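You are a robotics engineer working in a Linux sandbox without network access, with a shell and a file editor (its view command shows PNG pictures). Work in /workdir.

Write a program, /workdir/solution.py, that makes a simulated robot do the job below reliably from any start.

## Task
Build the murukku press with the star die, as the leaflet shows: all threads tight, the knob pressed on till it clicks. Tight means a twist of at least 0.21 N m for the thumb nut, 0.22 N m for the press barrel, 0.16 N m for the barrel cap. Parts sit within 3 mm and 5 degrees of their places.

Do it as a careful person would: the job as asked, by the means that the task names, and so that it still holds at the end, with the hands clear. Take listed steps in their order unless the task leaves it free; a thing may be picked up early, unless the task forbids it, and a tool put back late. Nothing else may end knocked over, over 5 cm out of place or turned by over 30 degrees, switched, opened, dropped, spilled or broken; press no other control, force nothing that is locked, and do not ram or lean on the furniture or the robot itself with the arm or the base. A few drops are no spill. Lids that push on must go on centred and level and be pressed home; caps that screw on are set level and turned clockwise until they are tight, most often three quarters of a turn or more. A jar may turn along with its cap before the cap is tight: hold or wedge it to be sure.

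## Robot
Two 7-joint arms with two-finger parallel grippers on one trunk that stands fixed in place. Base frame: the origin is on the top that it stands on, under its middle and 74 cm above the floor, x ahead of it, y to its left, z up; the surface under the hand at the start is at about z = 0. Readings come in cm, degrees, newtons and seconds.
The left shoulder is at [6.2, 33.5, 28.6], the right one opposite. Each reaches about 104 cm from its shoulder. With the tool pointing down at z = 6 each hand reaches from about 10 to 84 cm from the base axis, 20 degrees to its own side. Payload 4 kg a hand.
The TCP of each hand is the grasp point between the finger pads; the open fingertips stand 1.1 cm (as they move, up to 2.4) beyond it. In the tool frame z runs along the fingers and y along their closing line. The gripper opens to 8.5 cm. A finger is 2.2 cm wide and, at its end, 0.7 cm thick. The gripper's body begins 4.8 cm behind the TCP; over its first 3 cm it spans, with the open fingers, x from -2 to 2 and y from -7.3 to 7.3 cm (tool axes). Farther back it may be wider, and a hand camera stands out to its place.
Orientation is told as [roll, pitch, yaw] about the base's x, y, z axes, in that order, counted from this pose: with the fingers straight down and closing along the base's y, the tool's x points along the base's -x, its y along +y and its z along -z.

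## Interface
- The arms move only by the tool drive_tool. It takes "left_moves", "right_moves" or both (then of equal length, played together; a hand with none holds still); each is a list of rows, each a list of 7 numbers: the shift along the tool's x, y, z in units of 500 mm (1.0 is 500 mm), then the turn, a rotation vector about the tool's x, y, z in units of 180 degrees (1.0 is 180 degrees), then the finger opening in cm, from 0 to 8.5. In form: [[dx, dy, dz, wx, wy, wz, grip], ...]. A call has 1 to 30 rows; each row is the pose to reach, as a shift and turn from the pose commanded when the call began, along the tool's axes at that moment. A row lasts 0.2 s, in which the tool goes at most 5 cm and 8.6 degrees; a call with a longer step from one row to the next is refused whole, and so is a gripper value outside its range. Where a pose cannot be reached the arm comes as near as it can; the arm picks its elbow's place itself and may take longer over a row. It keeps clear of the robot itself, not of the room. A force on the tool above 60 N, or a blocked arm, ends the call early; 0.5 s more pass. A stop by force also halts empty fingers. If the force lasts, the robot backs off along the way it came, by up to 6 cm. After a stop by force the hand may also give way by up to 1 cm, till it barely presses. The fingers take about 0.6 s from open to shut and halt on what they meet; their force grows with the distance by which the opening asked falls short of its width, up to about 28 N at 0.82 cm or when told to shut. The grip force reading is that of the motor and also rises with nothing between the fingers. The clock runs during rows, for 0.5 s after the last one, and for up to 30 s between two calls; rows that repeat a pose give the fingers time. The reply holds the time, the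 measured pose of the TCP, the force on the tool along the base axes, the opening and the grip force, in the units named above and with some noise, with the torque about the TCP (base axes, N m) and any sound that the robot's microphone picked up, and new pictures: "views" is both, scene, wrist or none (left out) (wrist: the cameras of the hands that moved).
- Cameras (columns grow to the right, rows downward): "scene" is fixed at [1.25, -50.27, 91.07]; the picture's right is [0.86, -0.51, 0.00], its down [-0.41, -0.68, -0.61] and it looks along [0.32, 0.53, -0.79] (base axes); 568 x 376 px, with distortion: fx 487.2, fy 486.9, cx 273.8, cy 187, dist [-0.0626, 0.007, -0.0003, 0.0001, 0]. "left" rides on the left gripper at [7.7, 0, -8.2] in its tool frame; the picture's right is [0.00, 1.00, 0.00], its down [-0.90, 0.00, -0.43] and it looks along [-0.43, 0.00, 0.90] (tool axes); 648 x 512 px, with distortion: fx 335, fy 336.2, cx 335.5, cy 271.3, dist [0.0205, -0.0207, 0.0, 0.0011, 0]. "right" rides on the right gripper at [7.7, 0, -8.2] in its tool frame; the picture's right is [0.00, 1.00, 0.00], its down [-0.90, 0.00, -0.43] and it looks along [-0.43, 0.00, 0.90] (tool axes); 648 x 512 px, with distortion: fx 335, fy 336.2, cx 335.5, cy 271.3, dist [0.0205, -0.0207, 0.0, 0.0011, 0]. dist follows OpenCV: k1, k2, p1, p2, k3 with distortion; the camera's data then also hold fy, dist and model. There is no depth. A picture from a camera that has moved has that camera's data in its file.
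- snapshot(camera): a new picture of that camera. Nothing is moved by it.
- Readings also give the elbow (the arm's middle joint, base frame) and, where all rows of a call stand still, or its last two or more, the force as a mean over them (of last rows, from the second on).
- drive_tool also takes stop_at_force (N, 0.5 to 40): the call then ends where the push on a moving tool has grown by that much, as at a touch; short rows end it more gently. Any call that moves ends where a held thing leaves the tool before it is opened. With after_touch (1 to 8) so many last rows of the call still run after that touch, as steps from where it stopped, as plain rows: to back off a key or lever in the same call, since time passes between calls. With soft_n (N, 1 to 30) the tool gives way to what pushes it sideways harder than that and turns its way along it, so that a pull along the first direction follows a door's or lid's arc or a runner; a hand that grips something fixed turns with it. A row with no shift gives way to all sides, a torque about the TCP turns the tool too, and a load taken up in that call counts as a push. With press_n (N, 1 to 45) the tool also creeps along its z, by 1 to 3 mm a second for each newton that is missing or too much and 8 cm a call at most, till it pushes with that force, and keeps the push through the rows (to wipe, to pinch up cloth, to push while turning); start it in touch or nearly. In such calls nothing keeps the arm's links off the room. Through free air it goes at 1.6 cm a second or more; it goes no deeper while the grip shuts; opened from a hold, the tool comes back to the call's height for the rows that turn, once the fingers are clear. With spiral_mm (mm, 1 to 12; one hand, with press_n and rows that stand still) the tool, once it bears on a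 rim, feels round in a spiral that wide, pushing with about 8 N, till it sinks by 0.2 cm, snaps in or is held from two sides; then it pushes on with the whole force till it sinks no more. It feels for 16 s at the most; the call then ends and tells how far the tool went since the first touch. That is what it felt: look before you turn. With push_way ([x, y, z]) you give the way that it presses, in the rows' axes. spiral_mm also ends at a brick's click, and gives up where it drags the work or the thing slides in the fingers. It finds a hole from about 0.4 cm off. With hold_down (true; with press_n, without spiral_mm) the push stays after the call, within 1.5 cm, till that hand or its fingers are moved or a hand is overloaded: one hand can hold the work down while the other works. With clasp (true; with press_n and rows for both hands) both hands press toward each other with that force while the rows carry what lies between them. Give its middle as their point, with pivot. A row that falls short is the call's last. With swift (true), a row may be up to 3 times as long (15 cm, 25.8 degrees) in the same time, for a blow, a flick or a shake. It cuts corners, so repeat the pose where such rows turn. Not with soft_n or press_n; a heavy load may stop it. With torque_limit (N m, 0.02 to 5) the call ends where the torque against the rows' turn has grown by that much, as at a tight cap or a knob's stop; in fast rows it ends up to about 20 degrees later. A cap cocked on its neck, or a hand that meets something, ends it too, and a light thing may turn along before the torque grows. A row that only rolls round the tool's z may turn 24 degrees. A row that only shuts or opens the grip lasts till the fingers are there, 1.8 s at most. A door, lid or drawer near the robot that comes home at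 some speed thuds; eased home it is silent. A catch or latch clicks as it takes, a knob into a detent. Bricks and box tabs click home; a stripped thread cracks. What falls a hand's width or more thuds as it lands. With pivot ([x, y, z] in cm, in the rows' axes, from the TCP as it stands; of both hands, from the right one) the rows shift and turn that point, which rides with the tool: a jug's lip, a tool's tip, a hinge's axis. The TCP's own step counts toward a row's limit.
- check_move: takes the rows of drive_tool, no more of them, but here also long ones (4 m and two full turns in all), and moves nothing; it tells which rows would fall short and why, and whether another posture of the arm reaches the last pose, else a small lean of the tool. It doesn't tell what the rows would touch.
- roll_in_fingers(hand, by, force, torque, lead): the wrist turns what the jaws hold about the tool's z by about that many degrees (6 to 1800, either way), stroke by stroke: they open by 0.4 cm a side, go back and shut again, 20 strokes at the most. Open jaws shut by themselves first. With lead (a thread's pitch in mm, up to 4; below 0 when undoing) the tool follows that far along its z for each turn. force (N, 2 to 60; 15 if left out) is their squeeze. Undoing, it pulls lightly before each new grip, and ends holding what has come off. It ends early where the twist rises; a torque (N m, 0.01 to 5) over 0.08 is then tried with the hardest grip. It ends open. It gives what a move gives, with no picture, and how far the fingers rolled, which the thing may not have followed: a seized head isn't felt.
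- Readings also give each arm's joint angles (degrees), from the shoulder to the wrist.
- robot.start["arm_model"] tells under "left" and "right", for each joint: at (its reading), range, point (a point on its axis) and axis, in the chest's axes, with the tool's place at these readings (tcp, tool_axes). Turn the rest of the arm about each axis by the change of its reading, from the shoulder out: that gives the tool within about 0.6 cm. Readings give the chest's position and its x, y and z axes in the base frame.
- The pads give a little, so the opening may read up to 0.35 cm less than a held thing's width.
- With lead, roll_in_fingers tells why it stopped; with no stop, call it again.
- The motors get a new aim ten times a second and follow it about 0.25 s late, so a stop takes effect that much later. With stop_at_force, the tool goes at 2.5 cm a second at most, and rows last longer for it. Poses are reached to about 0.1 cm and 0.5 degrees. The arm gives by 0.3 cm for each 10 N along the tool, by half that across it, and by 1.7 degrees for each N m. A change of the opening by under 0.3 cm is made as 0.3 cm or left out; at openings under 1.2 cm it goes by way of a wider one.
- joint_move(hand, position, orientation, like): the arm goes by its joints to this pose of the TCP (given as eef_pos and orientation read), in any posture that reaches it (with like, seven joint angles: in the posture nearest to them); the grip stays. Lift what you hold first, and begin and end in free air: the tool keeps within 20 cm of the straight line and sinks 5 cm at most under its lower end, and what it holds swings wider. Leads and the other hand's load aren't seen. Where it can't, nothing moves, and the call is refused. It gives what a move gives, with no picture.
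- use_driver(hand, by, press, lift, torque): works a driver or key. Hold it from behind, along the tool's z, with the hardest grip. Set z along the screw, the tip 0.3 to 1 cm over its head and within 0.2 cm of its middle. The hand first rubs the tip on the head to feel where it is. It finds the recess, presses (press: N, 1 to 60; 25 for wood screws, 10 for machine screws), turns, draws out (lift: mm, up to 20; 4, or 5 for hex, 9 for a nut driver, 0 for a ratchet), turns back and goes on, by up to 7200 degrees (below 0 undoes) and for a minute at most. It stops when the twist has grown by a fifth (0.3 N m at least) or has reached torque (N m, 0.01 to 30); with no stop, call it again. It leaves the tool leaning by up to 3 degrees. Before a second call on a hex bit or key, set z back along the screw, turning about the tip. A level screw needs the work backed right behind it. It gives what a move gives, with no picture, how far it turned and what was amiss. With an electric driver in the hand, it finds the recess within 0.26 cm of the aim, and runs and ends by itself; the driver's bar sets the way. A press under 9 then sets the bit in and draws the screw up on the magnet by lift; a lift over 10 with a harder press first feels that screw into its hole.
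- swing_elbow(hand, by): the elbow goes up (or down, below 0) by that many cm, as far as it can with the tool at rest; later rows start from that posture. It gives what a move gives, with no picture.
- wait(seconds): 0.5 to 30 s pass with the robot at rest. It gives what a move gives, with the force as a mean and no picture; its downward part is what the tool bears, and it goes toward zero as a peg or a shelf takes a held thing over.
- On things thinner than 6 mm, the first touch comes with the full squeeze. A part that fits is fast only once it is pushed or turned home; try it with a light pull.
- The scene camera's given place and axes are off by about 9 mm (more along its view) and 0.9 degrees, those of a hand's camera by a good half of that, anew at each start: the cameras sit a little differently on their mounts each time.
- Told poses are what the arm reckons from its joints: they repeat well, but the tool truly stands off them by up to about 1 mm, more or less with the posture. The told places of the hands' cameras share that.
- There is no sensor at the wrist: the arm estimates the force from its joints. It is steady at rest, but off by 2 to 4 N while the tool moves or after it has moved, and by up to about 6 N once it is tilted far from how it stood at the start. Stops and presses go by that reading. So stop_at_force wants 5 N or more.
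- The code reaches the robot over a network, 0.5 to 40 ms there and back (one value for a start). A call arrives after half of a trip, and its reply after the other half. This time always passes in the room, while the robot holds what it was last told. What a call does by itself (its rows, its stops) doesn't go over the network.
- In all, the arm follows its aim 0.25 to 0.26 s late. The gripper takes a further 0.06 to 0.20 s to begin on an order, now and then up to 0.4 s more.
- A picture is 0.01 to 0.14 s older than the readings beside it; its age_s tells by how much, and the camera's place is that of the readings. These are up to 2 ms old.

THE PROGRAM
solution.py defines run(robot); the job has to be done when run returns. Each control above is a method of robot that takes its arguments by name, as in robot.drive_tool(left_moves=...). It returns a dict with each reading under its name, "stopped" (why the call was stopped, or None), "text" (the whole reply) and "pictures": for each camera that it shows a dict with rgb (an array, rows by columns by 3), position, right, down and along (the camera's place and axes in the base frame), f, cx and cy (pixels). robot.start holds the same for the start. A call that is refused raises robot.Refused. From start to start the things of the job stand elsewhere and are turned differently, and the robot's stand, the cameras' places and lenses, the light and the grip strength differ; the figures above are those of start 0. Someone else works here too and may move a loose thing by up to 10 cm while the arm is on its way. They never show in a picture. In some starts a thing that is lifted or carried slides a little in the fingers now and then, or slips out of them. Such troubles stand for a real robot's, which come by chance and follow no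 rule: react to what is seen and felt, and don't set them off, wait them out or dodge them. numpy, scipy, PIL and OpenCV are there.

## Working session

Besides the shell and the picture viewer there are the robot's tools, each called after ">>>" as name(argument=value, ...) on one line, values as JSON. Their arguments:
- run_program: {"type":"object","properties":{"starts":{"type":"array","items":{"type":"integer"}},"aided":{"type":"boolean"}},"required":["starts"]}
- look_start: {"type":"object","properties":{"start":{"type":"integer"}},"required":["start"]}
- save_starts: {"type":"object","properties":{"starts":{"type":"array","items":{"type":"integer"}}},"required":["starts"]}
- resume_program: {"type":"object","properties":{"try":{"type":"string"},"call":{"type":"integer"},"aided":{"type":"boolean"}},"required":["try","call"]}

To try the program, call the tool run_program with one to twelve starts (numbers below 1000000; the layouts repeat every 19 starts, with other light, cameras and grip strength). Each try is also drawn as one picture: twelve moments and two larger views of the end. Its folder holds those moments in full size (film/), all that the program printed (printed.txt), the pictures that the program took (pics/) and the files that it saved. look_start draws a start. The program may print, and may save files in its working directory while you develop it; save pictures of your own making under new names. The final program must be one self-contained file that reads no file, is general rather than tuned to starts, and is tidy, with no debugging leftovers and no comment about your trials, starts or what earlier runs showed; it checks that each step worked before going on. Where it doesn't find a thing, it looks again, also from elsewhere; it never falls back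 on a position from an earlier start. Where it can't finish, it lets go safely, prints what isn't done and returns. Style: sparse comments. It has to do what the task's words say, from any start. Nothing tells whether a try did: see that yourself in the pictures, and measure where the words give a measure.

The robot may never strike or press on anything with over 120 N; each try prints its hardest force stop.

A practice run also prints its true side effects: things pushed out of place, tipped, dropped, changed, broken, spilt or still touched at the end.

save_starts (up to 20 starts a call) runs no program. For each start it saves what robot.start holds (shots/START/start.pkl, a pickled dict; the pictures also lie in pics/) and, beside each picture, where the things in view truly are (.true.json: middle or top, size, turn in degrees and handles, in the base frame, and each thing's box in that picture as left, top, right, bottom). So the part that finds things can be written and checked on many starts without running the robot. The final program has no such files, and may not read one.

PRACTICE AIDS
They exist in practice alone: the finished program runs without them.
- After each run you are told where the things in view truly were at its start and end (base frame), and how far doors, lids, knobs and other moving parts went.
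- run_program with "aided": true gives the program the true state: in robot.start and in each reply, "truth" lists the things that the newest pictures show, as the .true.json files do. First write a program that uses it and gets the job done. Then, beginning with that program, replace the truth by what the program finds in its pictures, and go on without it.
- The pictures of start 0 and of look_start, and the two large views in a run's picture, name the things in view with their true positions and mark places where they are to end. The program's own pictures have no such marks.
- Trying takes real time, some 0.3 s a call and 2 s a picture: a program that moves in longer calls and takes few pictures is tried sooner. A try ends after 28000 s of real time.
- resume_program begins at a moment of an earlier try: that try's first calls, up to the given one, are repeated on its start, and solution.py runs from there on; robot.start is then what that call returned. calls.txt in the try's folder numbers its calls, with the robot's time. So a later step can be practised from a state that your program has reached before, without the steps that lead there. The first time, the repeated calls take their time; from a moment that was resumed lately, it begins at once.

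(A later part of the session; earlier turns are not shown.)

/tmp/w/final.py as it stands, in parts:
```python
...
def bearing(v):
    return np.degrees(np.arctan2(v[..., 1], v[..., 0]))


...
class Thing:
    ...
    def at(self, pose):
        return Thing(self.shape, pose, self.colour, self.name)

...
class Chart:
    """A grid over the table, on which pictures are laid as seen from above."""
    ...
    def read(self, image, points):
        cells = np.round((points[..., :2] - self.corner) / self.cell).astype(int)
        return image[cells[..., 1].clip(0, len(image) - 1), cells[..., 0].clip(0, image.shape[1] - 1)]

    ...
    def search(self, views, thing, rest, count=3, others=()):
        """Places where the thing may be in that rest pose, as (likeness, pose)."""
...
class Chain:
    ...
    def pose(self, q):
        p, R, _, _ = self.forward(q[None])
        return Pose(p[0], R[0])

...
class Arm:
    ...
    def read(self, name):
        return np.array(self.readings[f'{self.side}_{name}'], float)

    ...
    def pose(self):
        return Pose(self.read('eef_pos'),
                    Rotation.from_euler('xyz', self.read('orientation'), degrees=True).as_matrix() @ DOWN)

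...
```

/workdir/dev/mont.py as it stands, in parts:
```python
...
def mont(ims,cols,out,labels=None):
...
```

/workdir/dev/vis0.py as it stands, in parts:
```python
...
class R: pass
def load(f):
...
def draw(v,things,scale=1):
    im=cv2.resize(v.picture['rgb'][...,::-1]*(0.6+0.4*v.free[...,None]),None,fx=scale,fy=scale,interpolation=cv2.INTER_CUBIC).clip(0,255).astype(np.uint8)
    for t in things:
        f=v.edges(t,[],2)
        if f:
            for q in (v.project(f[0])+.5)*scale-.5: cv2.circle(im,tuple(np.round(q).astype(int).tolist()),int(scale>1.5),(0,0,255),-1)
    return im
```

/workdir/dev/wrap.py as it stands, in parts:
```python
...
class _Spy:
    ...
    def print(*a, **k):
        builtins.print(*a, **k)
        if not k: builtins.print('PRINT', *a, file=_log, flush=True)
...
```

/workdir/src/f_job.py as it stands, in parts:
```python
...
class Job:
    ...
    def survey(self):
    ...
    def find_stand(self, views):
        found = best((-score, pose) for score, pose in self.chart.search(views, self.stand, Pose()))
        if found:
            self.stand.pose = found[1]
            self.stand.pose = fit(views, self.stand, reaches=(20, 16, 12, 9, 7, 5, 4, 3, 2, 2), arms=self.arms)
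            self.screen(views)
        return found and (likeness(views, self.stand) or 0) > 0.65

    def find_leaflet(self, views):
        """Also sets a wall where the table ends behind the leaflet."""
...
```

```bash
cd /workdir; cat src/f_job.py
```

```text
# ---------------------------------------------------------------- the job

STANDOFF, HOVER, LIKELY = 8.0, 2.5, 0.55


class Job:
    def __init__(self, robot):
        self.robot, self.readings = robot, dict(robot.start)
        self.arms = [Arm(robot, side, self.readings) for side in HANDS]
        self.room = Room(self.arms)
        self.stand, self.rest = Thing(STAND, None, 'wood'), Thing(DIE_REST)
        self.leaflet = Thing(LEAFLET, None, 'pale')
        self.steps = leaflet_steps(self.stand)
        self.parts = [step.part for step in self.steps]
        self.yoke, self.die, self.plunger, self.knob = (self.parts[k] for k in (0, 3, 5, 7))
        self.press = [self.stand]
        self.room.things += [self.stand, self.rest, self.leaflet, *self.parts]
        self.chart, self.elbow_room = Chart(cell=0.5), None
        self.setbacks, self.able = 0, self.arms

    # -- getting about

    def travel(self, arm, q, goal=None):
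        other = self.room.other(arm)
        if other.parking is not None and not other.parked and q is not arm.parking:
            self.park(other)
        route = self.room.route(arm, q)
        if route is None:
            raise Trouble('there is no free way')
        for stop in route:
            if arm.swing(stop, goal if stop is q else None)['stopped']:
                raise Trouble(self.readings['stopped'])

    def visit(self, arm, goal):
        for q in arm.chain.solve(goal):
            if self.room.arm_clearance(arm, q[None], parked=arm.parking is not None)[0] > 2:
                self.travel(arm, q, goal)
                return True
        return False

    def park(self, arm):
        self.travel(arm, arm.parking)
        arm.parked = True

    def choose_parking(self, arm):
        for degrees in (60, 40, 20, 0, -20):
            out = degrees * arm.outward
            for q in arm.chain.solve(upright(arm.column.pose(spin(Z, out) @ [31, 0, 48]), out))[:1]:
                if self.room.clearance(arm.balls(q[None], 8.5))[0] > 3.5:
                    return q
        return arm.joints

    def price(self, arm, option, *rest):
        """Adds the cost of changing hands, and after setbacks some chance, so that other ways get tried."""
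        return option and (option[0] + 10 * arm.parked + self.room.chance.uniform(0, 4 * self.setbacks),
                           arm, option[1], *rest)

    # -- finding things

    def look(self, arm):
        arm.call('wait', seconds=0.5)
        picture = self.robot.snapshot(camera=arm.side)['pictures'][arm.side]
        other = self.room.other(arm)
        columns = [[*each.column.pose.p[:2], z, 5] for each in self.arms for z in range(2, 33, 4)]
        view = View(picture, arm, np.vstack([other.balls(other.joints[None])[0],
                                             arm.chain.links(arm.joints[None])[0], columns]))
        self.screen([view])
        return view

    def screen(self, views):
        for view in views:
            view.mask(MAST + [self.leaflet] * bool(self.leaflet.pose))

    def sweep(self, x, height):
        """Pictures of the whole table from high up."""
        views, self.room.floor = [], 26
        for arm in sorted(self.arms, key=lambda arm: arm.outward * arm.pose.p[1]):
            if arm.aim.p[2] < 34 and arm.parking is None:
                arm.drive(arm.aim + Z * (34 - arm.aim.p[2]))
            for y, camera in ((26, -90), (24, 0), (16, 90)):
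                if self.visit(arm, upright([x, y * arm.outward, height], camera * arm.outward)):
                    views.append(self.look(arm))
            if len(views) < 4 and arm.parking is None:
                self.visit(arm, upright([38, 30 * arm.outward, 48], 0))
        return views

    def survey(self):
        views = []
        for x, height in ((38, 45), (46, 40), (30, 42)):
            views += self.sweep(x, height)
            if self.find_stand(views) and self.find_leaflet(views):
                break
        else:
            raise Trouble('the stand or the leaflet is not to be seen')
        self.room.floor = 13
        for arm in self.arms:
            arm.parking = self.choose_parking(arm)
        for arm in sorted(self.arms, key=lambda arm: arm is not views[-1].arm):
            out = bearing(self.stand.pose.p - arm.chain.shoulder)
            for camera in sorted((-90, 0, 90), key=lambda degrees: -degrees * arm.joints[6]):
                if self.visit(arm, upright(self.stand.pose.p + Z * 21, out - camera)):
                    views.append(self.look(arm))
        self.stand.pose = fit(views, self.stand, reaches=(12, 9, 7, 5, 4, 3, 2, 2, 2), arms=self.arms)
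        self.screen(views)
        self.find_parts(views)
        self.map_table(views)
        self.room.floor = 0

    def find_stand(self, views):
        found = best((-score, pose) for score, pose in self.chart.search(views, self.stand, Pose()))
        if found:
            self.stand.pose = found[1]
            self.stand.pose = fit(views, self.stand, reaches=(20, 16, 12, 9, 7, 5, 4, 3, 2, 2), arms=self.arms)
            self.screen(views)
        return found and (likeness(views, self.stand) or 0) > 0.65

    def find_leaflet(self, views):
        """Also sets a wall where the table ends behind the leaflet."""
        found = best((-score, pose) for score, pose in self.chart.leaflet(views)
                     if score > 0.45 and angle((pose.p - self.stand.pose.p)[:2], pose.R[:2, 0]) < 60)
        if not found:
            return False
        foot = Pose(found[1].p * [1, 1, 0], spin(Z, bearing(found[1].R[:, 0])))
        self.leaflet.pose = fit(views, self.leaflet.at(found[1]))
        self.screen(views)
        table = foot.local(self.chart.points[self.bare_table(views)])[:, 0]
        back = foot @ Pose(X * LEAFLET_DEPTH, spin(Y, -100))
        wall = foot @ Pose(X * max(LEAFLET_DEPTH, np.percentile(table, 99.8)))
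        self.room.things += [Thing(LEAFLET, back + back.R[:, 0] * -3.4), Thing(WALL, wall)]
        return True

    def bare_table(self, views):
        values, weights = self.chart.layers(views, 'table', 0.2)
        return ((values > 0.5) & (weights > 0)).any(0)

    def map_table(self, views):
        known = np.min([thing.distance(self.chart.points + Z * 0.5)
                        for thing in (self.stand, self.rest, *self.parts) if thing.pose], 0) < 2
        usable = self.bare_table(views) | known
        unknown = ~usable & (self.chart.layers(views, 'table', 0.2)[1] > 0).any(0)
        self.room.things.append(Clutter(self.chart, self.chart.gaps(self.chart.gaps(~unknown) > 5) <= 5))
        self.elbow_room = self.chart.gaps(self.chart.gaps(usable) > 1)

    def vacant(self, thing):
        """Whether no other known thing takes up the place of this one."""
        cloud = thing.pose(thing.shape.cloud)
        return all((other.distance(cloud) < 0.15).mean() < 0.2 for other in (self.stand, *self.parts) if other.pose)

    def find_parts(self, views):
        chart, found = Chart(self.stand.pose.p, (48, 48)), []
        for part in {part.shape: part for part in self.parts}.values():
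            found += [(score, part.shape, pose) for score, pose in chart.search(views, part, part.rests[0], 4, self.press)]
        for score, shape, pose in sorted(found, key=lambda option: -option[0]):
            part = next((part for part in self.parts if part.shape is shape and not part.pose), None)
            if part and score > LIKELY and self.vacant(part.at(pose)):
                part.pose = pose
        self.find_rest(views, chart)

    def find_rest(self, views, chart):
        found = best((-score, pose) for score, pose in chart.search(views, self.rest, Pose(), 3, self.press)
                     if score > 0.5 and self.stand.distance(pose.p[None])[0] > 2)
        if found:
            flipped = self.die.pose and found[1].local(self.die.pose.p)[0] > 0
            self.rest.pose = found[1] @ Pose(R=spin(Z, 180 * bool(flipped)))

    def spot(self, views, part, near, span, rests):
        """Searches the pictures for the part and notes where it is."""
        chart, part.pose, part.near = Chart(near, (span, span), 0.2), None, near
        others = [thing for thing in (self.stand, *self.parts) if thing.pose]
        found = best((apart(pose.p, near) / 200 - score, pose) for rest in rests
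                     for score, pose in chart.search(views, part, rest, 3, others)
                     if score > LIKELY and self.vacant(part.at(pose)))
        part.pose = found and found[1]
        return bool(found)

    def peer(self, target, distance, unlike=None):
        """Takes a picture of that place, if asked from another side than that of the view unlike."""
        for leans in ([0 * X], spin(Z, np.arange(0, 360, 60))[:, :, 0] * 22):
            options = []
            for lean, camera, arm in itertools.product(leans, range(0, 360, 45), self.arms):
                tool = Pose(target, turn(lean)) @ upright(Z * distance, camera)
                if tool.p[2] > self.room.floor + 3 and not (unlike and apart(tool(CAMERA_MOUNT), unlike.camera.p) < 10):
                    options.append(self.price(arm, self.room.approach(arm, tool, [Z * 2], [8.5])))
            if best(options):
                _, arm, q = best(options)
                self.travel(arm, q)
                return self.look(arm)
        return None

    def hunt(self, part):
        """Looks for a part that is not where it was, first near by and then over the whole table."""
        near = (self.stand.pose.p if part.near is None else part.near) * [1, 1, 0]
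        self.room.floor, views = 13, []
        try:
            for _ in range(2):
                views += filter(None, [self.peer(near, 28, views[-1] if views else None)])
            if not (views and self.spot(views, part, near, 25, part.rests)):
                views = self.sweep(38, 45)
                if not self.spot(views, part, self.stand.pose.p, 55, part.rests):
                    raise Trouble('it is not to be seen')
        finally:
            self.room.floor = 0

    # -- planning

    def grasps(self, part, pose, leans):
        azimuths = range(0, 360, 15) if part.shape.round else [a + b for a in (0, 180) for b in (-30, -15, 0, 15, 30)]
        for lean, azimuth in itertools.product(leans, azimuths):
            tool = pose @ part.grasp(azimuth, lean)
            if abs(tool.R[2, 1]) < 0.2 and tool.axis[2] < -0.4:
                for share, spare in itertools.product((1, 0.6, 0.2), (2, 1)):
                    grasp, gaps = part.grasp(azimuth, lean, share), (min(8.5, part.width + spare), part.width)
                    if self.room.hand_clearance(pose @ grasp, gaps, [part]) > 0.3 * spare:
                        yield grasp, gaps
                        break

    def picks(self, part, pose, arms, leans):
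        """Ways to take the part, as (cost, arm, posture, pose of the part, grasp, gaps)."""
        leans = {side * lean for lean in leans for side in (-1, 1)}
        for pose in [pose] + [part.flipped(pose)] * part.two_way:
            for (grasp, gaps), arm in itertools.product(self.grasps(part, pose, leans), arms):
                tool = pose @ grasp
                option = self.room.approach(arm, tool, [-tool.axis * STANDOFF, Z * 4], gaps, [part])
                if option:
                    yield self.price(arm, option, pose, grasp, gaps)

    def at_seat(self, arm, step, grasp):
        """The best posture over the seat, with the part held that way."""
        turns = range(0, 360, 30) if step.part.shape.round else (0, 180)
        rise = Z * (step.entry + HOVER - step.stop)
        return best(self.room.approach(arm, step.seat(step.stop) @ Pose(R=spin(Z, degrees)) @ grasp,
                                       [rise, rise + Z * 3], [step.part.width + 2], [step.part, *self.press],
                                       rolling=step.lead > 0) for degrees in turns)

    def free_spots(self, part):
        """Clear places on the table within easy reach, the best first."""
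        points = self.chart.points[::6, ::6].reshape(-1, 3)
        radius = apart(part.shape.cloud, 0 * X).max()
        balls = np.stack([np.c_[points + Z * z, np.full(len(points), radius + 4)] for z in (1, 8)], 1)
        room = np.minimum(self.room.clearance(balls, [part]) + 4, self.chart.read(self.elbow_room, points) - radius)
        handy = np.any([np.abs(apart(points, arm.chain.shoulder) - 47) < 15 for arm in self.able], 0) & (room > 2)
        handy &= np.all([apart(points, thing.pose.p) > 20 for thing in (MAST[0], *(arm.column for arm in self.arms))], 0)
        cost = (apart(points, part.middle if part.pose else part.near) + 0.5 * apart(points, self.stand.pose.p)
                + 6 * np.maximum(0, 6 - room))
        spots = []
        for point in points[handy][np.argsort(cost[handy])]:
            if all(apart(point, spot) > 7 for spot in spots):
                spots.append(point)
        return spots

    def at_spot(self, arm, part, grasp, start=None):
        """Where to set the part down so that it can be taken better, as (cost, posture, pose of the part)."""
        spots = self.free_spots(part)
        for group in (spots[:3], spots[3:9]):
            options = []
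            for (rank, spot), degrees, stance in itertools.product(enumerate(group), range(0, 360, 40), part.stances(grasp)):
                pose = Pose(spot, spin(Z, degrees)) @ stance
                tool = pose @ grasp
                option = self.room.approach(arm, tool, [Z * 3, -tool.axis * STANDOFF],
                                            [part.width + 1.5, part.width], [part], start)
                if option:
                    options.append((option[0] + rank, option[1], pose))
            found = None
            for cost, q, pose in sorted(options, key=lambda option: option[0])[:30]:
                if pose.tilt > 12:
                    then = best(self.picks(part, pose, self.arms, [45]))
                    found = best([found, then and (cost + then[0] + 10, q, pose)])
                elif any(self.picks(part, pose, self.able, [0])):
                    return cost, q, pose
            if found:
                return found
        return None

    def plan(self, step):
        """How to take the part, and whether it has to be set down at a better place first."""
        part = step.part
        seats = {arm: self.at_seat(arm, step, part.grasp()) for arm in self.arms}
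        self.able = [arm for arm in self.arms if seats[arm]]
        found = best((option[0] + seats[option[1]][0], *option[1:], False)
                     for option in self.picks(part, part.pose, self.able, [0]))
        for leans in ([0, 20], [45], [32, 57], [90], [75, 105], [135, 125]):
            if not found or found[6] and found[0] > 40:
                picks = sorted(self.picks(part, part.pose, self.arms, leans), key=lambda option: option[0])
                for cost, arm, q, pose, grasp, gaps in picks[:3]:
                    spot = self.at_spot(arm, part, grasp, q)
                    found = best([found, spot and (cost + spot[0], arm, q, pose, grasp, gaps, True)])
        if not found:
            raise Trouble('no hand can get at it')
        return found

    # -- handling

    def fetch(self, step):
        """Returns the arm that now holds the part from above."""
        part = step.part
        for _ in range(8):
            if not part.pose:
                self.hunt(part)
            _, arm, q, before, grasp, gaps, relay = self.plan(step)
            part.pose = before
            self.travel(arm, q)
            lying = Pose(before.p - part.middle * [1, 1, 0], before.R)
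            if not self.spot([self.look(arm)], part, part.middle, 13, [lying]):
                continue
            part.pose = part.nearest(part.pose, before)
            if apart(part.pose.p, before.p) > 0.8 or np.linalg.norm(turn_vector(part.pose.R @ before.R.T)) > 8:
                continue
            self.pick(arm, part, grasp, gaps[0])
            if not relay:
                return arm
            self.put_down(arm)
        raise Trouble('it could not be taken')

    def pick(self, arm, part, grasp, opening):
        tool = part.pose @ grasp
        arm.drive(tool + tool.axis * (2 - STANDOFF), opening)
        blocked = arm.drive(tool, step=0.5, stop_at_force=12)['stopped']
        if not blocked:
            arm.drive(grip=0)
        hold = arm.pose.inverse() @ part.pose
        part.near, part.pose = part.middle, None
        if blocked or abs(arm.gap - part.width) > 0.3:
            self.withdraw(arm, opening, STANDOFF)
            raise Trouble('the fingers missed it')
        arm.load, arm.hold = part, hold + Y * -hold(Z * part.pinch)[1]
        arm.drive(arm.aim + Z * 3.5, step=1.5)
        self.check_grip(arm)

    def check_grip(self, arm):
        arm.load.near = arm.pose.p
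        if abs(arm.gap - arm.load.width) > 0.4 or 'left the' in (self.readings['stopped'] or ''):
            raise Trouble('it slipped from the fingers')

    def check_hold(self, arm, view):
        """Sees how the part now sits in the fingers."""
        part, options = arm.load, []
        self.check_grip(arm)
        held = part.at(view.tool @ arm.hold)
        slack = 0.3, 0.03, 0.3, 0.5, 5, 2
        for x, z, lean in ((0, 0, 0), (0, 0.4, 0), (0.3, 0, 0), (-0.3, 0, 0), (0, 0.1, 8), (0, 0.1, -8)):
            pad = Pose(Z * 1.5)
            guess = view.tool @ pad @ Pose([x, 0, z], spin(Y, lean)) @ pad.inverse() @ arm.hold
            pose = fit([view], held.at(guess), slack, (9, 6, 4, 3, 2, 2), axes=view.tool.R)
            options.append((0.04 * bool(options) - (likeness([view], held.at(pose)) or 0), pose))
        arm.hold = view.tool.inverse() @ best(options)[1]

    def withdraw(self, arm, opening, distance):
        """Lets go and backs off along the fingers."""
        if abs(opening - arm.grip) > 0.2:
            arm.drive(grip=opening)
        arm.load = None
        arm.drive(arm.aim + arm.aim.axis * -distance, step=1.5)
        arm.drive(grip=8.5)

    def put_down(self, arm):
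        part = arm.load
        found = self.at_spot(arm, part, arm.hold.inverse())
        if not found:
            raise Trouble('there is no place to put it down')
        _, q, pose = found
        self.travel(arm, q)
        self.check_hold(arm, self.look(arm))
        tool = part.nearest(pose, arm.aim @ arm.hold) @ arm.hold.inverse()
        arm.drive(tool + Z * 1.0, step=1.5)
        arm.drive(tool + Z * -0.25, step=0.12, stop_at_force=7)
        self.check_grip(arm)
        arm.drive(arm.pose + Z * 0.03)
        self.withdraw(arm, part.width + 1.5, STANDOFF)
        part.pose = pose

    def lower(self, arm, step):
        """Brings the held part onto its seat; returns the pose of the base as this arm sees it."""
        part = step.part
        found = self.at_seat(arm, step, arm.hold.inverse())
        if not found:
            raise Trouble('the seat is out of reach')
        self.travel(arm, found[1])
        for _ in range(3):
            view = self.look(arm)
            self.check_hold(arm, view)
            others = [part.at(view.tool @ arm.hold), *(thing for thing in self.press if thing is not step.base)]
            base = fit([view], step.base, (0.1, 0.1, 0.01, 0.01, 0.01, 0.2), (4, 3, 2, 2), others)
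            tool = part.nearest(step.seat(0, base), arm.aim @ arm.hold) @ arm.hold.inverse()
            arm.drive(tool + Z * (step.entry + 0.7), step=1)
            arm.drive(tool + Z * (step.stop - 0.25), step=0.12, stop_at_force=7)
            self.check_grip(arm)
            deep_enough = step.entry - 0.4 if part is self.knob else step.stop + 0.3
            if (arm.pose @ arm.hold).p[2] > deep_enough:
                arm.drive(dwell=3, press_n=10, spiral_mm=3)
                self.check_grip(arm)
            if (arm.pose @ arm.hold).p[2] <= deep_enough:
                return base
            arm.drive(arm.aim + Z * (step.entry + HOVER - (arm.aim @ arm.hold).p[2]), step=1)
        raise Trouble('it does not go on')

    def tighten(self, arm, step, base):
        """Screws the part down until the twist is reached twice running."""
        part, stops = step.part, 0
        height = (arm.pose @ arm.hold).p[2] + part.grasp().p[2]
        arm.drive(grip=part.width + 0.9)
        arm.load = None
        for _ in range(int((step.stop - step.home) * 5 / step.lead) + 5):
            arm.drive(upright(step.seat(height, base).p, bearing(arm.aim.R[:, 0])), step=0.5)
            reply = arm.call('roll_in_fingers', hand=arm.side, by=720, torque=step.torque, lead=step.lead)
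            arm.aim, arm.grip = arm.pose, arm.gap
            height, why = arm.aim.p[2], reply['stopped'] or ''
            if 'hold nothing' in why:
                raise Trouble('it fell off')
            stops = stops + 1 if 'torque asked' in why or 'too hard' in why else 0
            if stops > 1 and abs(reply['fingers rolled']) < 60:
                return
        raise Trouble('it does not come tight')

    def press_home(self, arm, step):
        for force in (25, 45):
            if 'click' in arm.drive(dwell=12, press_n=force)['text']:
                break
        arm.drive(arm.pose + Z * 0.05)

    def confirm(self, arm, step, base):
        """Lets go, and sees whether the part sits where it belongs."""
        part = step.part
        top = max(thing.pose(thing.shape.cloud)[:, 2].max() for thing in (*self.press, part.at(step.seat(step.stop))))
        self.withdraw(arm, max(arm.grip, part.width + 1.2), top + 5.5 - arm.aim.p[2])
        view, seat = self.look(arm), step.seat(step.home, base)
        pose = fit([view], part.at(seat), (0.08, 0.08, 0.5, 2, 2, 0.5), (9, 6, 4, 3, 2, 2), self.press)
        score = likeness([view], part.at(pose), self.press) or 0
        print(f'{part.name}: seen {np.round(pose.p - seat.p, 2)} tilt {pose.tilt:.1f} score {score:.2f}')
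        part.pose = step.seat(step.home)
        if part is self.yoke:
            part.pose = step.base.pose @ base.inverse() @ Pose([*pose.p[:2], step.home], spin(Z, bearing(pose.R[:, 0])))
        self.press.append(part)

    def mount(self, step):
        arm = self.fetch(step)
        base = self.lower(arm, step)
        if step.lead:
            self.tighten(arm, step, base)
        elif step.part is self.knob:
            self.press_home(arm, step)
        self.confirm(arm, step, base)

    def free_hands(self):
        """Puts down what is still held and lifts the hands clear."""
        for arm in self.arms:
            part = arm.load
            if part:
                part.near = arm.pose.p
                if abs(arm.gap - part.width) < 0.4:
                    try:
                        self.put_down(arm)
                        continue
                    except Trouble:
                        part.near = arm.pose.p
            if arm.grip < 8.4 or part:
                self.withdraw(arm, max(arm.gap, part.width + 1 if part else 0), STANDOFF)

    def build(self):
        self.survey()
        for step in self.steps:
            for self.setbacks in range(5):
                try:
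                    self.mount(step)
                    break
                except (Trouble, self.robot.Refused) as trouble:
                    print(f'{step.part.name}: {trouble}')
                    self.free_hands()
            else:
                raise Trouble(f'the {step.part.name} could not be fitted')


def run(robot):
    job = Job(robot)
    try:
        job.build()
        print('The press is built.')
    except (Trouble, robot.Refused) as trouble:
        missing = ', '.join(part.name for part in job.parts if part not in job.press)
        print(f'Stopped: {trouble}. Not fitted: {missing}.')
```

```bash
cd /workdir; cat dev/wrap.py dev/vis0.py dev/mont.py dev/mock.py dev/build.sh; cat /tmp/w/t3.py; cat dev/plan_test.py
```

```text
# dev logging
import pickle, time
np.set_printoptions(precision=2, suppress=True, linewidth=220)
_T0 = time.time(); _log = open('log.txt', 'w'); _n = [0]; _job = [None]
def L(*a): print(*a, file=_log, flush=True)
def _ps(P): return f'{P.p} {turn_vector(P.R)}' if P else 'None'
_call = Arm.call
def call(self, control, **k):
    o = _call(self, control, **k); h = self.side
    if control != 'wait':
        opt = {a: b for a, b in k.items() if a not in ('left_moves', 'right_moves', 'hand', 'like', 'orientation', 'position')}
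        L(f"  t{o['t']} r{time.time()-_T0:.0f} {h[0]} {control[:5]} {opt or ''}", self.read('eef_pos'), self.read('orientation'), 'F', self.read('force'), 'g', self.gap, self.joints.round().astype(int), o['stopped'] or '',
          {a: b for a, b in o.items() if not a.startswith(('left', 'right', 'chest', 'stopped')) and a not in ('t', 'text', 'pictures', 'truth') and b} or '')
    return o
Arm.call = call
class _Spy:
    def __init__(s, r): s.r = r; s.truth = None
    def __getattr__(s, k): return getattr(s.r, k)
    def snapshot(s, **k):
        o = s.r.snapshot(**k); s.truth = o.get('truth'); return o
_look = Job.look
def look(self, arm):
    import sys
    v = _look(self, arm); _n[0] += 1; who = sys._getframe(1).f_code.co_name; step = getattr(self, 'step', None)
    pic = dict(v.picture); pic['rgb'] = cv2.imencode('.png', pic['rgb'])[1]
    pickle.dump(dict(pic=pic, side=arm.side, rd={k: x for k, x in self.readings.items() if k not in ('pictures', 'text', 'truth')}, truth=self.robot.truth, eye=arm.eye, who=who,
                     step=self.steps.index(step) if step else -1, hold=arm.load and (arm.hold.p, arm.hold.R),
                     things=[t.pose and (t.pose.p, t.pose.R) for t in (self.stand, self.leaflet, self.rest, *self.parts)]), open(f'v{_n[0]:03d}.pkl', 'wb'))
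    L(f'look {_n[0]} {who}', [(t['name'][-8:], t['centre'], t['tilt']) for t in self.robot.truth or [] if step and step.part.name[-3:] in t['name'][-4:]])
    return v
Job.look = look
def _trace(name, after):
    f = getattr(Job, name)
    def g(self, *a):
        r = f(self, *a); L(name, after(self, r, *a)); return r
    setattr(Job, name, g)
_trace('survey', lambda s, r: (_ps(s.stand.pose), [a.eye for a in s.arms], [(p.name, p.pose and p.middle) for p in s.parts], _ps(s.rest.pose), _ps(s.leaflet.pose)))
_trace('spot', lambda s, r, v, p, *a: (p.name, p.pose and p.middle, p.pose and round(p.pose.tilt), p.pose and likeness(v, p)))
_trace('lower', lambda s, r, arm, st: ('base moved', r.p - st.base.pose.p, 'bottom', (arm.pose @ arm.hold).p, 'seat', st.seat(st.stop, r).p))
_ch = Job.check_hold
def check_hold(self, arm, view):
    a = arm.hold; _ch(self, arm, view); b = arm.hold; m = Z * arm.load.pinch
    L('hold', arm.load.name, b(m) - a(m), turn_vector(b.R @ a.R.T), likeness([view], arm.load.at(view.tool @ b)))
Job.check_hold = check_hold
_mount = Job.mount
def mount(self, step):
    self.step = step; L('=====', step.part.name); _mount(self, step)
Job.mount = mount
_run = run
def run(robot):
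    global print
    import builtins
    def print(*a, **k):
        builtins.print(*a, **k)
        if not k: builtins.print('PRINT', *a, file=_log, flush=True)
    _run(_Spy(robot))
exec(''.join(open('/workdir/src/'+f).read() for f in('a_base.py','b_parts.py','c_vision.py','d_arm.py')))
import pickle,time,sys
sys.path.insert(0,'/workdir/dev'); from mont import mont
np.set_printoptions(precision=2,suppress=True,linewidth=200)
class R: pass
def load(f):
    out,model,chest=pickle.load(open(f,'rb')); r=R(); r.start={'arm_model':model,'chest position':chest}; rd=dict(out[0][2])
    arms={s:Arm(r,s,rd) for s in HANDS}; vs=[]; T={}
    for pic,side,x,truth in out:
        rd.update(x); a=arms[side]; o=arms['left' if side=='right' else 'right']
        balls=np.vstack([o.balls(o.joints[None])[0],a.chain.links(a.joints[None])[0],[[*b.column.pose.p[:2],z,5.3] for b in(a,o) for z in range(2,33,4)]])
        vs.append(View(pic,a,balls))
        for t in truth or []: T[t['name'],round(t['centre'][0])]=t
    return vs,list(arms.values()),list(T.values())
def draw(v,things,scale=1):
    im=cv2.resize(v.picture['rgb'][...,::-1]*(0.6+0.4*v.free[...,None]),None,fx=scale,fy=scale,interpolation=cv2.INTER_CUBIC).clip(0,255).astype(np.uint8)
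    for t in things:
        f=v.edges(t,[],2)
        if f:
            for q in (v.project(f[0])+.5)*scale-.5: cv2.circle(im,tuple(np.round(q).astype(int).tolist()),int(scale>1.5),(0,0,255),-1)
    return im
import cv2,pickle,numpy as np,sys,glob
def load(p):
    o,l=pickle.load(open(p,'rb'))
    return list(o['pictures'].values())[0]
def mont(ims,cols,out,labels=None):
    h=max(i.shape[0] for i in ims); w=max(i.shape[1] for i in ims)
    t=[]
    for k,i in enumerate(ims):
        c=np.zeros((h,w,3),np.uint8); c[:i.shape[0],:i.shape[1]]=i
        if labels: cv2.putText(c,str(labels[k]),(4,16),0,0.55,(0,255,255),1,cv2.LINE_AA)
        t.append(c)
    while len(t)%cols: t.append(t[0]*0)
    cv2.imwrite(out,np.vstack([np.hstack(t[i:i+cols]) for i in range(0,len(t),cols)]),[cv2.IMWRITE_JPEG_QUALITY,92])
import pickle, numpy as np
from scipy.spatial.transform import Rotation
class Mock:
    class Refused(Exception): pass
    def __init__(s,G,n):
        s.G=G; s.start=pickle.load(open(f'/workdir/shots/{n}/start.pkl','rb')); s.t=0; s.n=0
        s.C={h:G['Chain'](s.start['arm_model'][h],np.array(s.start['chest position'])) for h in('left','right')}
        s.q={h:np.array(s.start[h+'_joint angles'],float) for h in s.C}; s.gap={h:8.5 for h in s.C}; s.log=[]
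        s.cmd={h:s.C[h].pose(s.q[h]) for h in s.C}
        s.start.update(s.reply())
    def reply(s,stopped=None,**k):
        o=dict(t=round(s.t,1),stopped=stopped,text='',**k); s.n+=1
        for h in s.C:
            P=s.C[h].pose(s.q[h]); o[h+'_eef_pos']=P.p; o[h+'_orientation']=Rotation.from_matrix(P.R@s.G['DOWN']).as_euler('xyz',degrees=True)
            o[h+'_joint angles']=s.q[h].copy(); o[h+'_finger_gap']=s.gap[h]; o[h+'_force']=[0,0,0]; o[h+'_finger_force']=0
        return o
    def joint_move(s,hand,position,orientation,like):
        P=s.G['Pose'](position,Rotation.from_euler('xyz',orientation,degrees=True).as_matrix()@s.G['DOWN'])
        q,ok=s.C[hand].converge(np.array([like]),P,30); assert ok[0]
        s.t+=.7+np.abs(q[0]-s.q[hand]).max()/20; s.q[hand]=q[0]; s.cmd[hand]=P; return s.reply()
    def drive_tool(s,left_moves=None,right_moves=None,**k):
        h='left' if left_moves else 'right'; rows=np.array(left_moves or right_moves); assert len(rows)<=30
        d=np.diff(np.vstack([np.zeros(7),rows]),axis=0); assert np.linalg.norm(d[:,:3],axis=1).max()<=.1 and np.linalg.norm(d[:,3:6],axis=1).max()*180<=8.6
        c=s.cmd[h]
        for r in rows:
            P=c@s.G['Pose'](r[:3]*50,s.G['turn'](r[3:6]*180)); q,ok=s.C[h].converge(s.q[h][None],P,10)
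            if not ok[0] or s.C[h].slack(q[0])<0: print('MOCK: fell short',h,P.p,q)
            s.q[h]=q[0]; s.cmd[h]=P; s.t+=.2; s.gap[h]=r[6]
        s.t+=.5; return s.reply()
    def wait(s,seconds): s.t+=seconds; return s.reply()
    def snapshot(s,camera): return dict(pictures={camera:s.start['pictures'][camera]})
cd /workdir; cat src/[a-f]_*.py > /tmp/w/final.py
if [ "$1" = final ]; then cp /tmp/w/final.py solution.py; else cat /tmp/w/final.py dev/wrap.py $1 > solution.py; fi
exec(open('/workdir/dev/vis0.py').read()); exec(open('/workdir/src/e_room.py').read()+open('/workdir/src/f_job.py').read())
ims=[]
for s in (1,9,15,16,17,18):
    t0=time.time(); vs,arms,T=load(f'/workdir/runs/009_start{s}/survey.pkl')
    r=R(); r.start=pickle.load(open(f'/workdir/shots/{s}/start.pkl','rb')); j=Job(r); j.arms[:]=arms
    print(s,j.find_stand(vs),j.find_leaflet(vs),j.room.things[-1].pose.p,end=' '); j.find_parts(vs); j.map_table(vs)
    print([(p.name[-4:],p.pose and float(min(apart(t['centre'],p.middle) for t in T).round(2))) for p in j.parts+[j.rest]],round(time.time()-t0,1))
    print('  ',j.spot(vs[3:5],j.parts[1],j.parts[1].middle,25,j.parts[1].rests),j.parts[1].pose and j.parts[1].pose.tilt,round(time.time()-t0,1))
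    im=np.dstack([(j.elbow_room*20).clip(0,255),(j.room.things[-1].gaps==0)*255,j.room.clearance(np.concatenate([j.chart.points+Z,j.chart.points[...,:1]*0],2).reshape(-1,1,4),[j.room.things[-1]]).reshape(j.elbow_room.shape).__lt__(.1)*255]).astype(np.uint8)
    ims.append(im[::-1].copy())
mont(ims,6,'/workdir/my/a.jpg')
import sys,glob,json,time; sys.path.insert(0,'/workdir/dev'); from mock import Mock
exec(''.join(open(f).read() for f in sorted(glob.glob('/workdir/src/[a-f]_*.py'))))
G=globals(); np.set_printoptions(precision=1,suppress=True,linewidth=200)
ST={1:(29,20),2:(39,20),8:(29,-10),9:(29,20),10:(34,-15),15:(35,-4),16:(24,10),17:(24,5),18:(35,-4),7:(39,-10)}
NAMES={'press yoke':'yoke','thumb nut':'thumb nut','star die':'star die','press barrel':'barrel','plunger':'plunger','barrel cap':'cap','plunger knob':'knob'}
def truth(n):
    d={}
    for f in glob.glob(f'/workdir/shots/{n}/pics/*.true.json'):
        for t in json.load(open(f))['things']: d[t['name'],round(t['centre'][0]),round(t['centre'][1])]=t
    return list(d.values())
class M2(Mock):
    def drive_tool(s,**k):
        o=Mock.drive_tool(s,**k); h='left' if k.get('left_moves') else 'right'
        if s.gap[h]==0: s.gap[h]=s.width; o=s.reply()
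        return o
    def roll_in_fingers(s,hand,**k): s.t+=20; return s.reply('torque asked',**{'fingers rolled':10})
class V: tool=None
class J(Job):
    def look(s,arm): v=V(); v.arm=arm; v.tool=arm.pose; s.robot.t+=.5; return v
    def screen(s,v): pass
    def find_stand(s,v): s.stand.pose=Pose([*ST.get(s.n,(39,-10)),0],spin(Z,0 if s.n in(15,18) else 90)); return True
    def find_leaflet(s,v):
        t=[t for t in truth(s.n) if 'leaf' in t['name']][0]; R=spin(Z,t['yaw']+90); foot=Pose(np.array(t['centre'])*[1,1,0]-R[:,0]*9.6,R)
        s.leaflet.pose=foot@Pose(Z*.2,spin(Y,-61)); back=foot@Pose(X*LEAFLET_DEPTH,spin(Y,-100)); s.back=b=spin(Z,-90 if s.n in(15,18) else 0)
        s.room.things+=[Thing(LEAFLET,back+back.R[:,0]*-3.4),Thing(WALL,Pose(s.stand.pose.p+b[:,0]*41,b))]; return True
    def find_parts(s,v):
        for t in truth(s.n):
            P=Pose(np.array(t['centre'])*[1,1,0],spin(Z,t['yaw']))
            if t['name'] in NAMES:
                p=[p for p in s.parts if p.name==NAMES[t['name']] and not p.pose][0]
                p.pose=(P if p.name in('yoke','barrel') else Pose(P.p))@p.rests[0]
            if t['name']=='die rest': s.rest.pose=P
        if s.rest.pose.local(s.die.pose.p)[0]>0: s.rest.pose=s.rest.pose@Pose(R=spin(Z,180))
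    def map_table(s,v):
        L=Pose(s.stand.pose.p,s.back).local(s.chart.points); x,y=L[...,0],L[...,1]
        bad=(x<-40)|(x>41)|(abs(y)>65)|(np.hypot(x-16,y-50)<12)|((abs(x-16)<15)&(abs(y+50)<10))
        s.room.things.append(Clutter(s.chart,bad)); s.elbow_room=s.chart.gaps(bad)
    def spot(s,*a): return True
    def check_hold(s,*a): pass
    def why(s,arm,a,b):
        q=np.linspace(a,b,30); balls=arm.balls(q); o={}
        for k,t in enumerate(s.room.things):
            if t.pose:
                d=t.distance(balls[...,:3],balls[...,3]).min(-1)
                if d.min()<2.5: o[t.name or k]=d[[0,d.argmin(),-1]].round(1).tolist(),int(d.argmin())
        print('   why',arm.side,a,b,arm.chain.pose(a).p,arm.chain.pose(b).p,o,s.room.arm_clearance(arm,q)[::3],'other',s.room.other(arm).pose.p)
    def travel(s,arm,q,goal=None):
        try: Job.travel(s,arm,q,goal)
        except Trouble: s.why(arm,arm.joints,q); raise SystemError
    def put_down(s,arm):
        p=arm.load; Job.put_down(s,arm); s.notes.append(f'->{p.middle[:2].round()}')
        if len(s.notes)>20: raise SystemError
    def pick(s,arm,part,grasp,op):
        s.robot.width=part.width; tool=part.pose@grasp
        s.notes.append(f"{part.name[-4:]}:{arm.side[0]}{angle(tool.axis,-Z):.0f}/c{s.room.hand_clearance(tool,[op],[part]):.1f}"+(f"/j3={arm.joints[2]:.0f}" if abs(arm.joints[2])>15 else '')); Job.pick(s,arm,part,grasp,op)
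fit=lambda views,thing,*a,**k: thing.pose
likeness=lambda *a: 1
_print=print
def print(*a):
    if 'seen' not in str(a[0]) : _print(*a)
for n in map(int,sys.argv[1:]) if sys.argv[1:] else range(19):
    t0=time.time(); r=M2(G,n); j=J(r); j.n=n; j.notes=[]
    try: j.build()
    except (Trouble,SystemError) as e: print('FAILED',e)
    print(n,round(r.t),r.n,f'{time.time()-t0:.0f}s',*j.notes)
```

```bash
mkdir -p /tmp/w; cd /workdir; cat > /tmp/w/t4.py <<'E'
exec(open('/workdir/dev/vis0.py').read()); exec(open('/workdir/src/e_room.py').read()+open('/workdir/src/f_job.py').read())
s=18
vs,arms,T=load(f'/workdir/runs/009_start{s}/survey.pkl')
r=R(); r.start=pickle.load(open(f'/workdir/shots/{s}/start.pkl','rb')); j=Job(r); j.arms[:]=arms
print(j.find_stand(vs),j.find_leaflet(vs))
print([(t['name'],t['centre'],t['yaw']) for t in T if 'barrel' in t['name']])
b=j.parts[4]; chart=Chart(j.stand.pose.p,(48,48))
res=chart.search(vs,b,b.rests[0],6,j.press)
for sc,p in res: print(sc,b.at(p).middle,bearing(p.axis))
mont([draw(v,[b.at(p) for sc,p in res]) for v in vs],3,'/workdir/my/a.jpg')
E
python3 /tmp/w/t4.py
```

```text
True True
[('press barrel', [2.1, -11.7, 2.4], 116.0), ('barrel cap', [38.8, -18.4, 1.1], 26.0)]
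0.4950800163047779 [  2.   -11.34   2.41] 117.10951498385005
0.3024036201716375 [ 38.9  -17.5    2.41] -96.07892225557362
0.269169789307166 [ 59.95 -16.22   2.41] -5.437654807862031
0.44562856680816654 [  3.1  -13.53   2.41] 115.45116664661793
0.5206927013295818 [ 0.97 -9.49  2.41] 121.54552190857795
0.2818023370399123 [ 39.13 -20.44   2.41] -77.95612032456195
```

View /workdir/my/a.jpg

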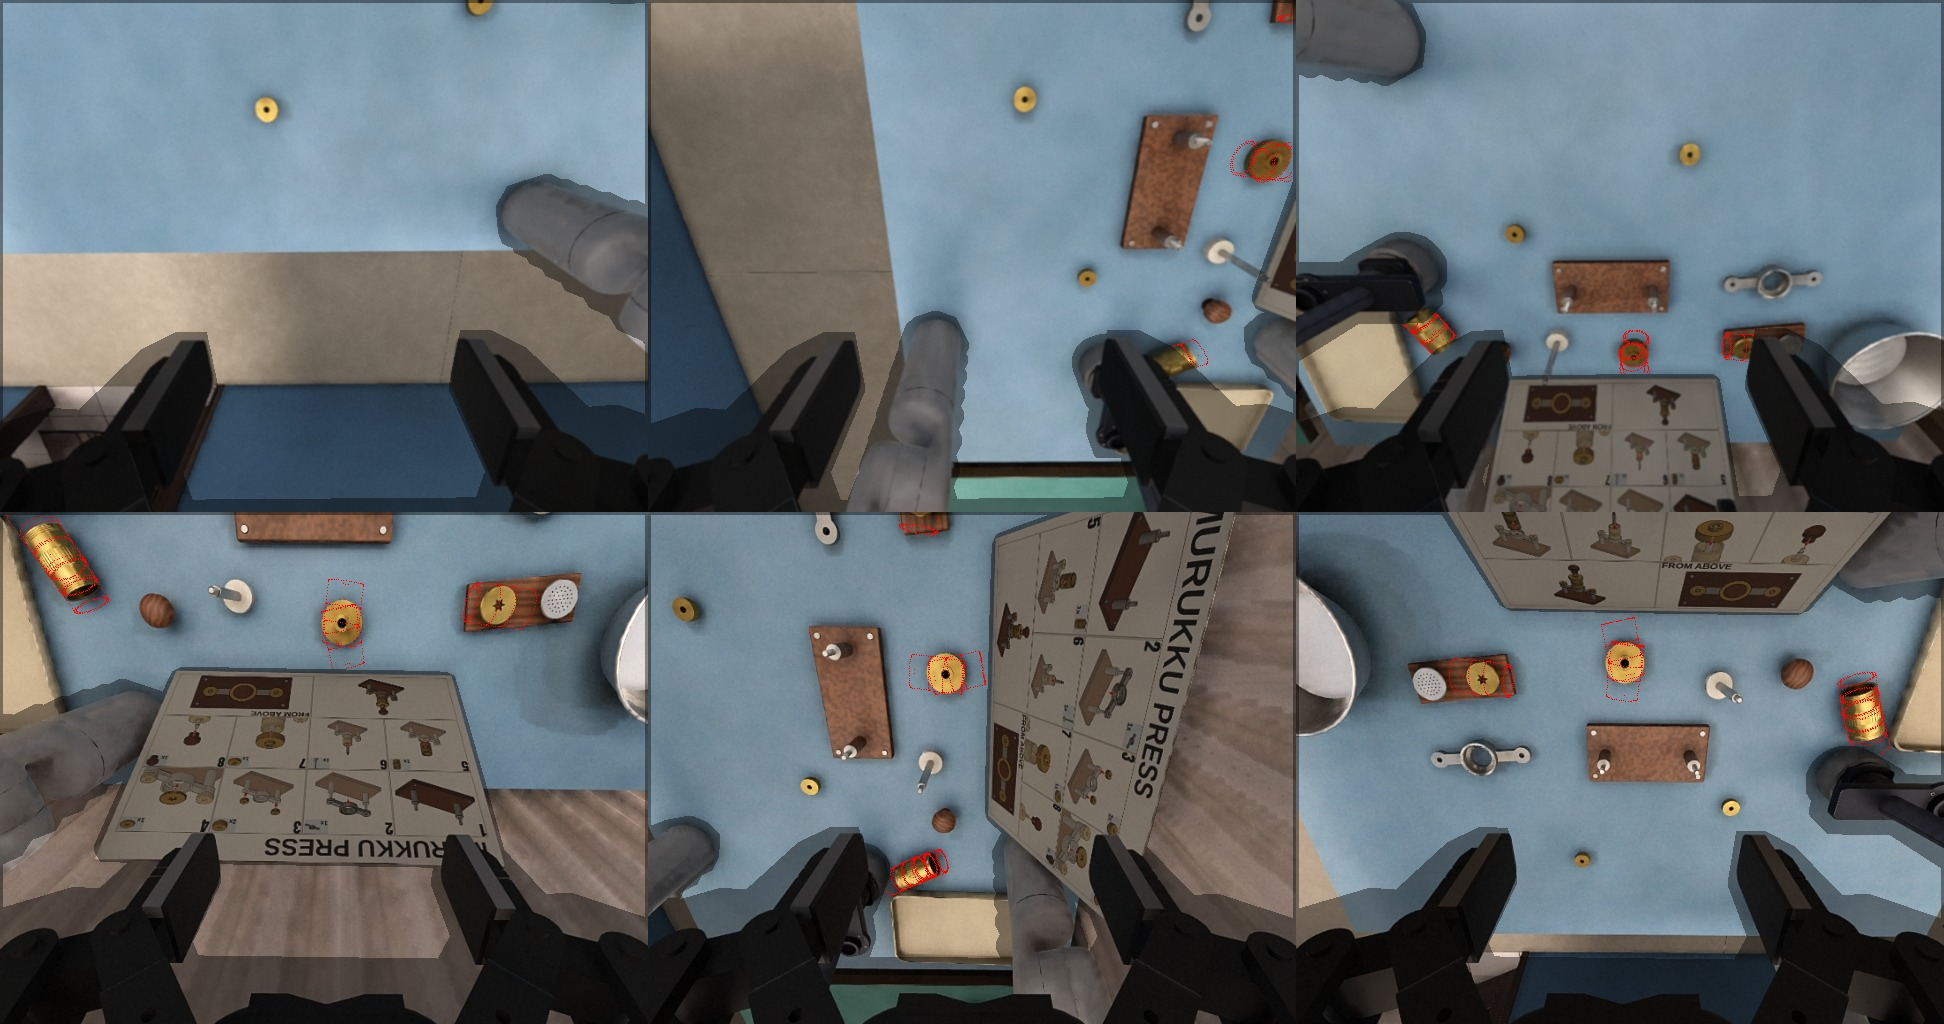

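```bash
cd /workdir; bash dev/build.sh; python3 -c "import ast;ast.parse(open('solution.py').read())"
```

```text
(no output)
```

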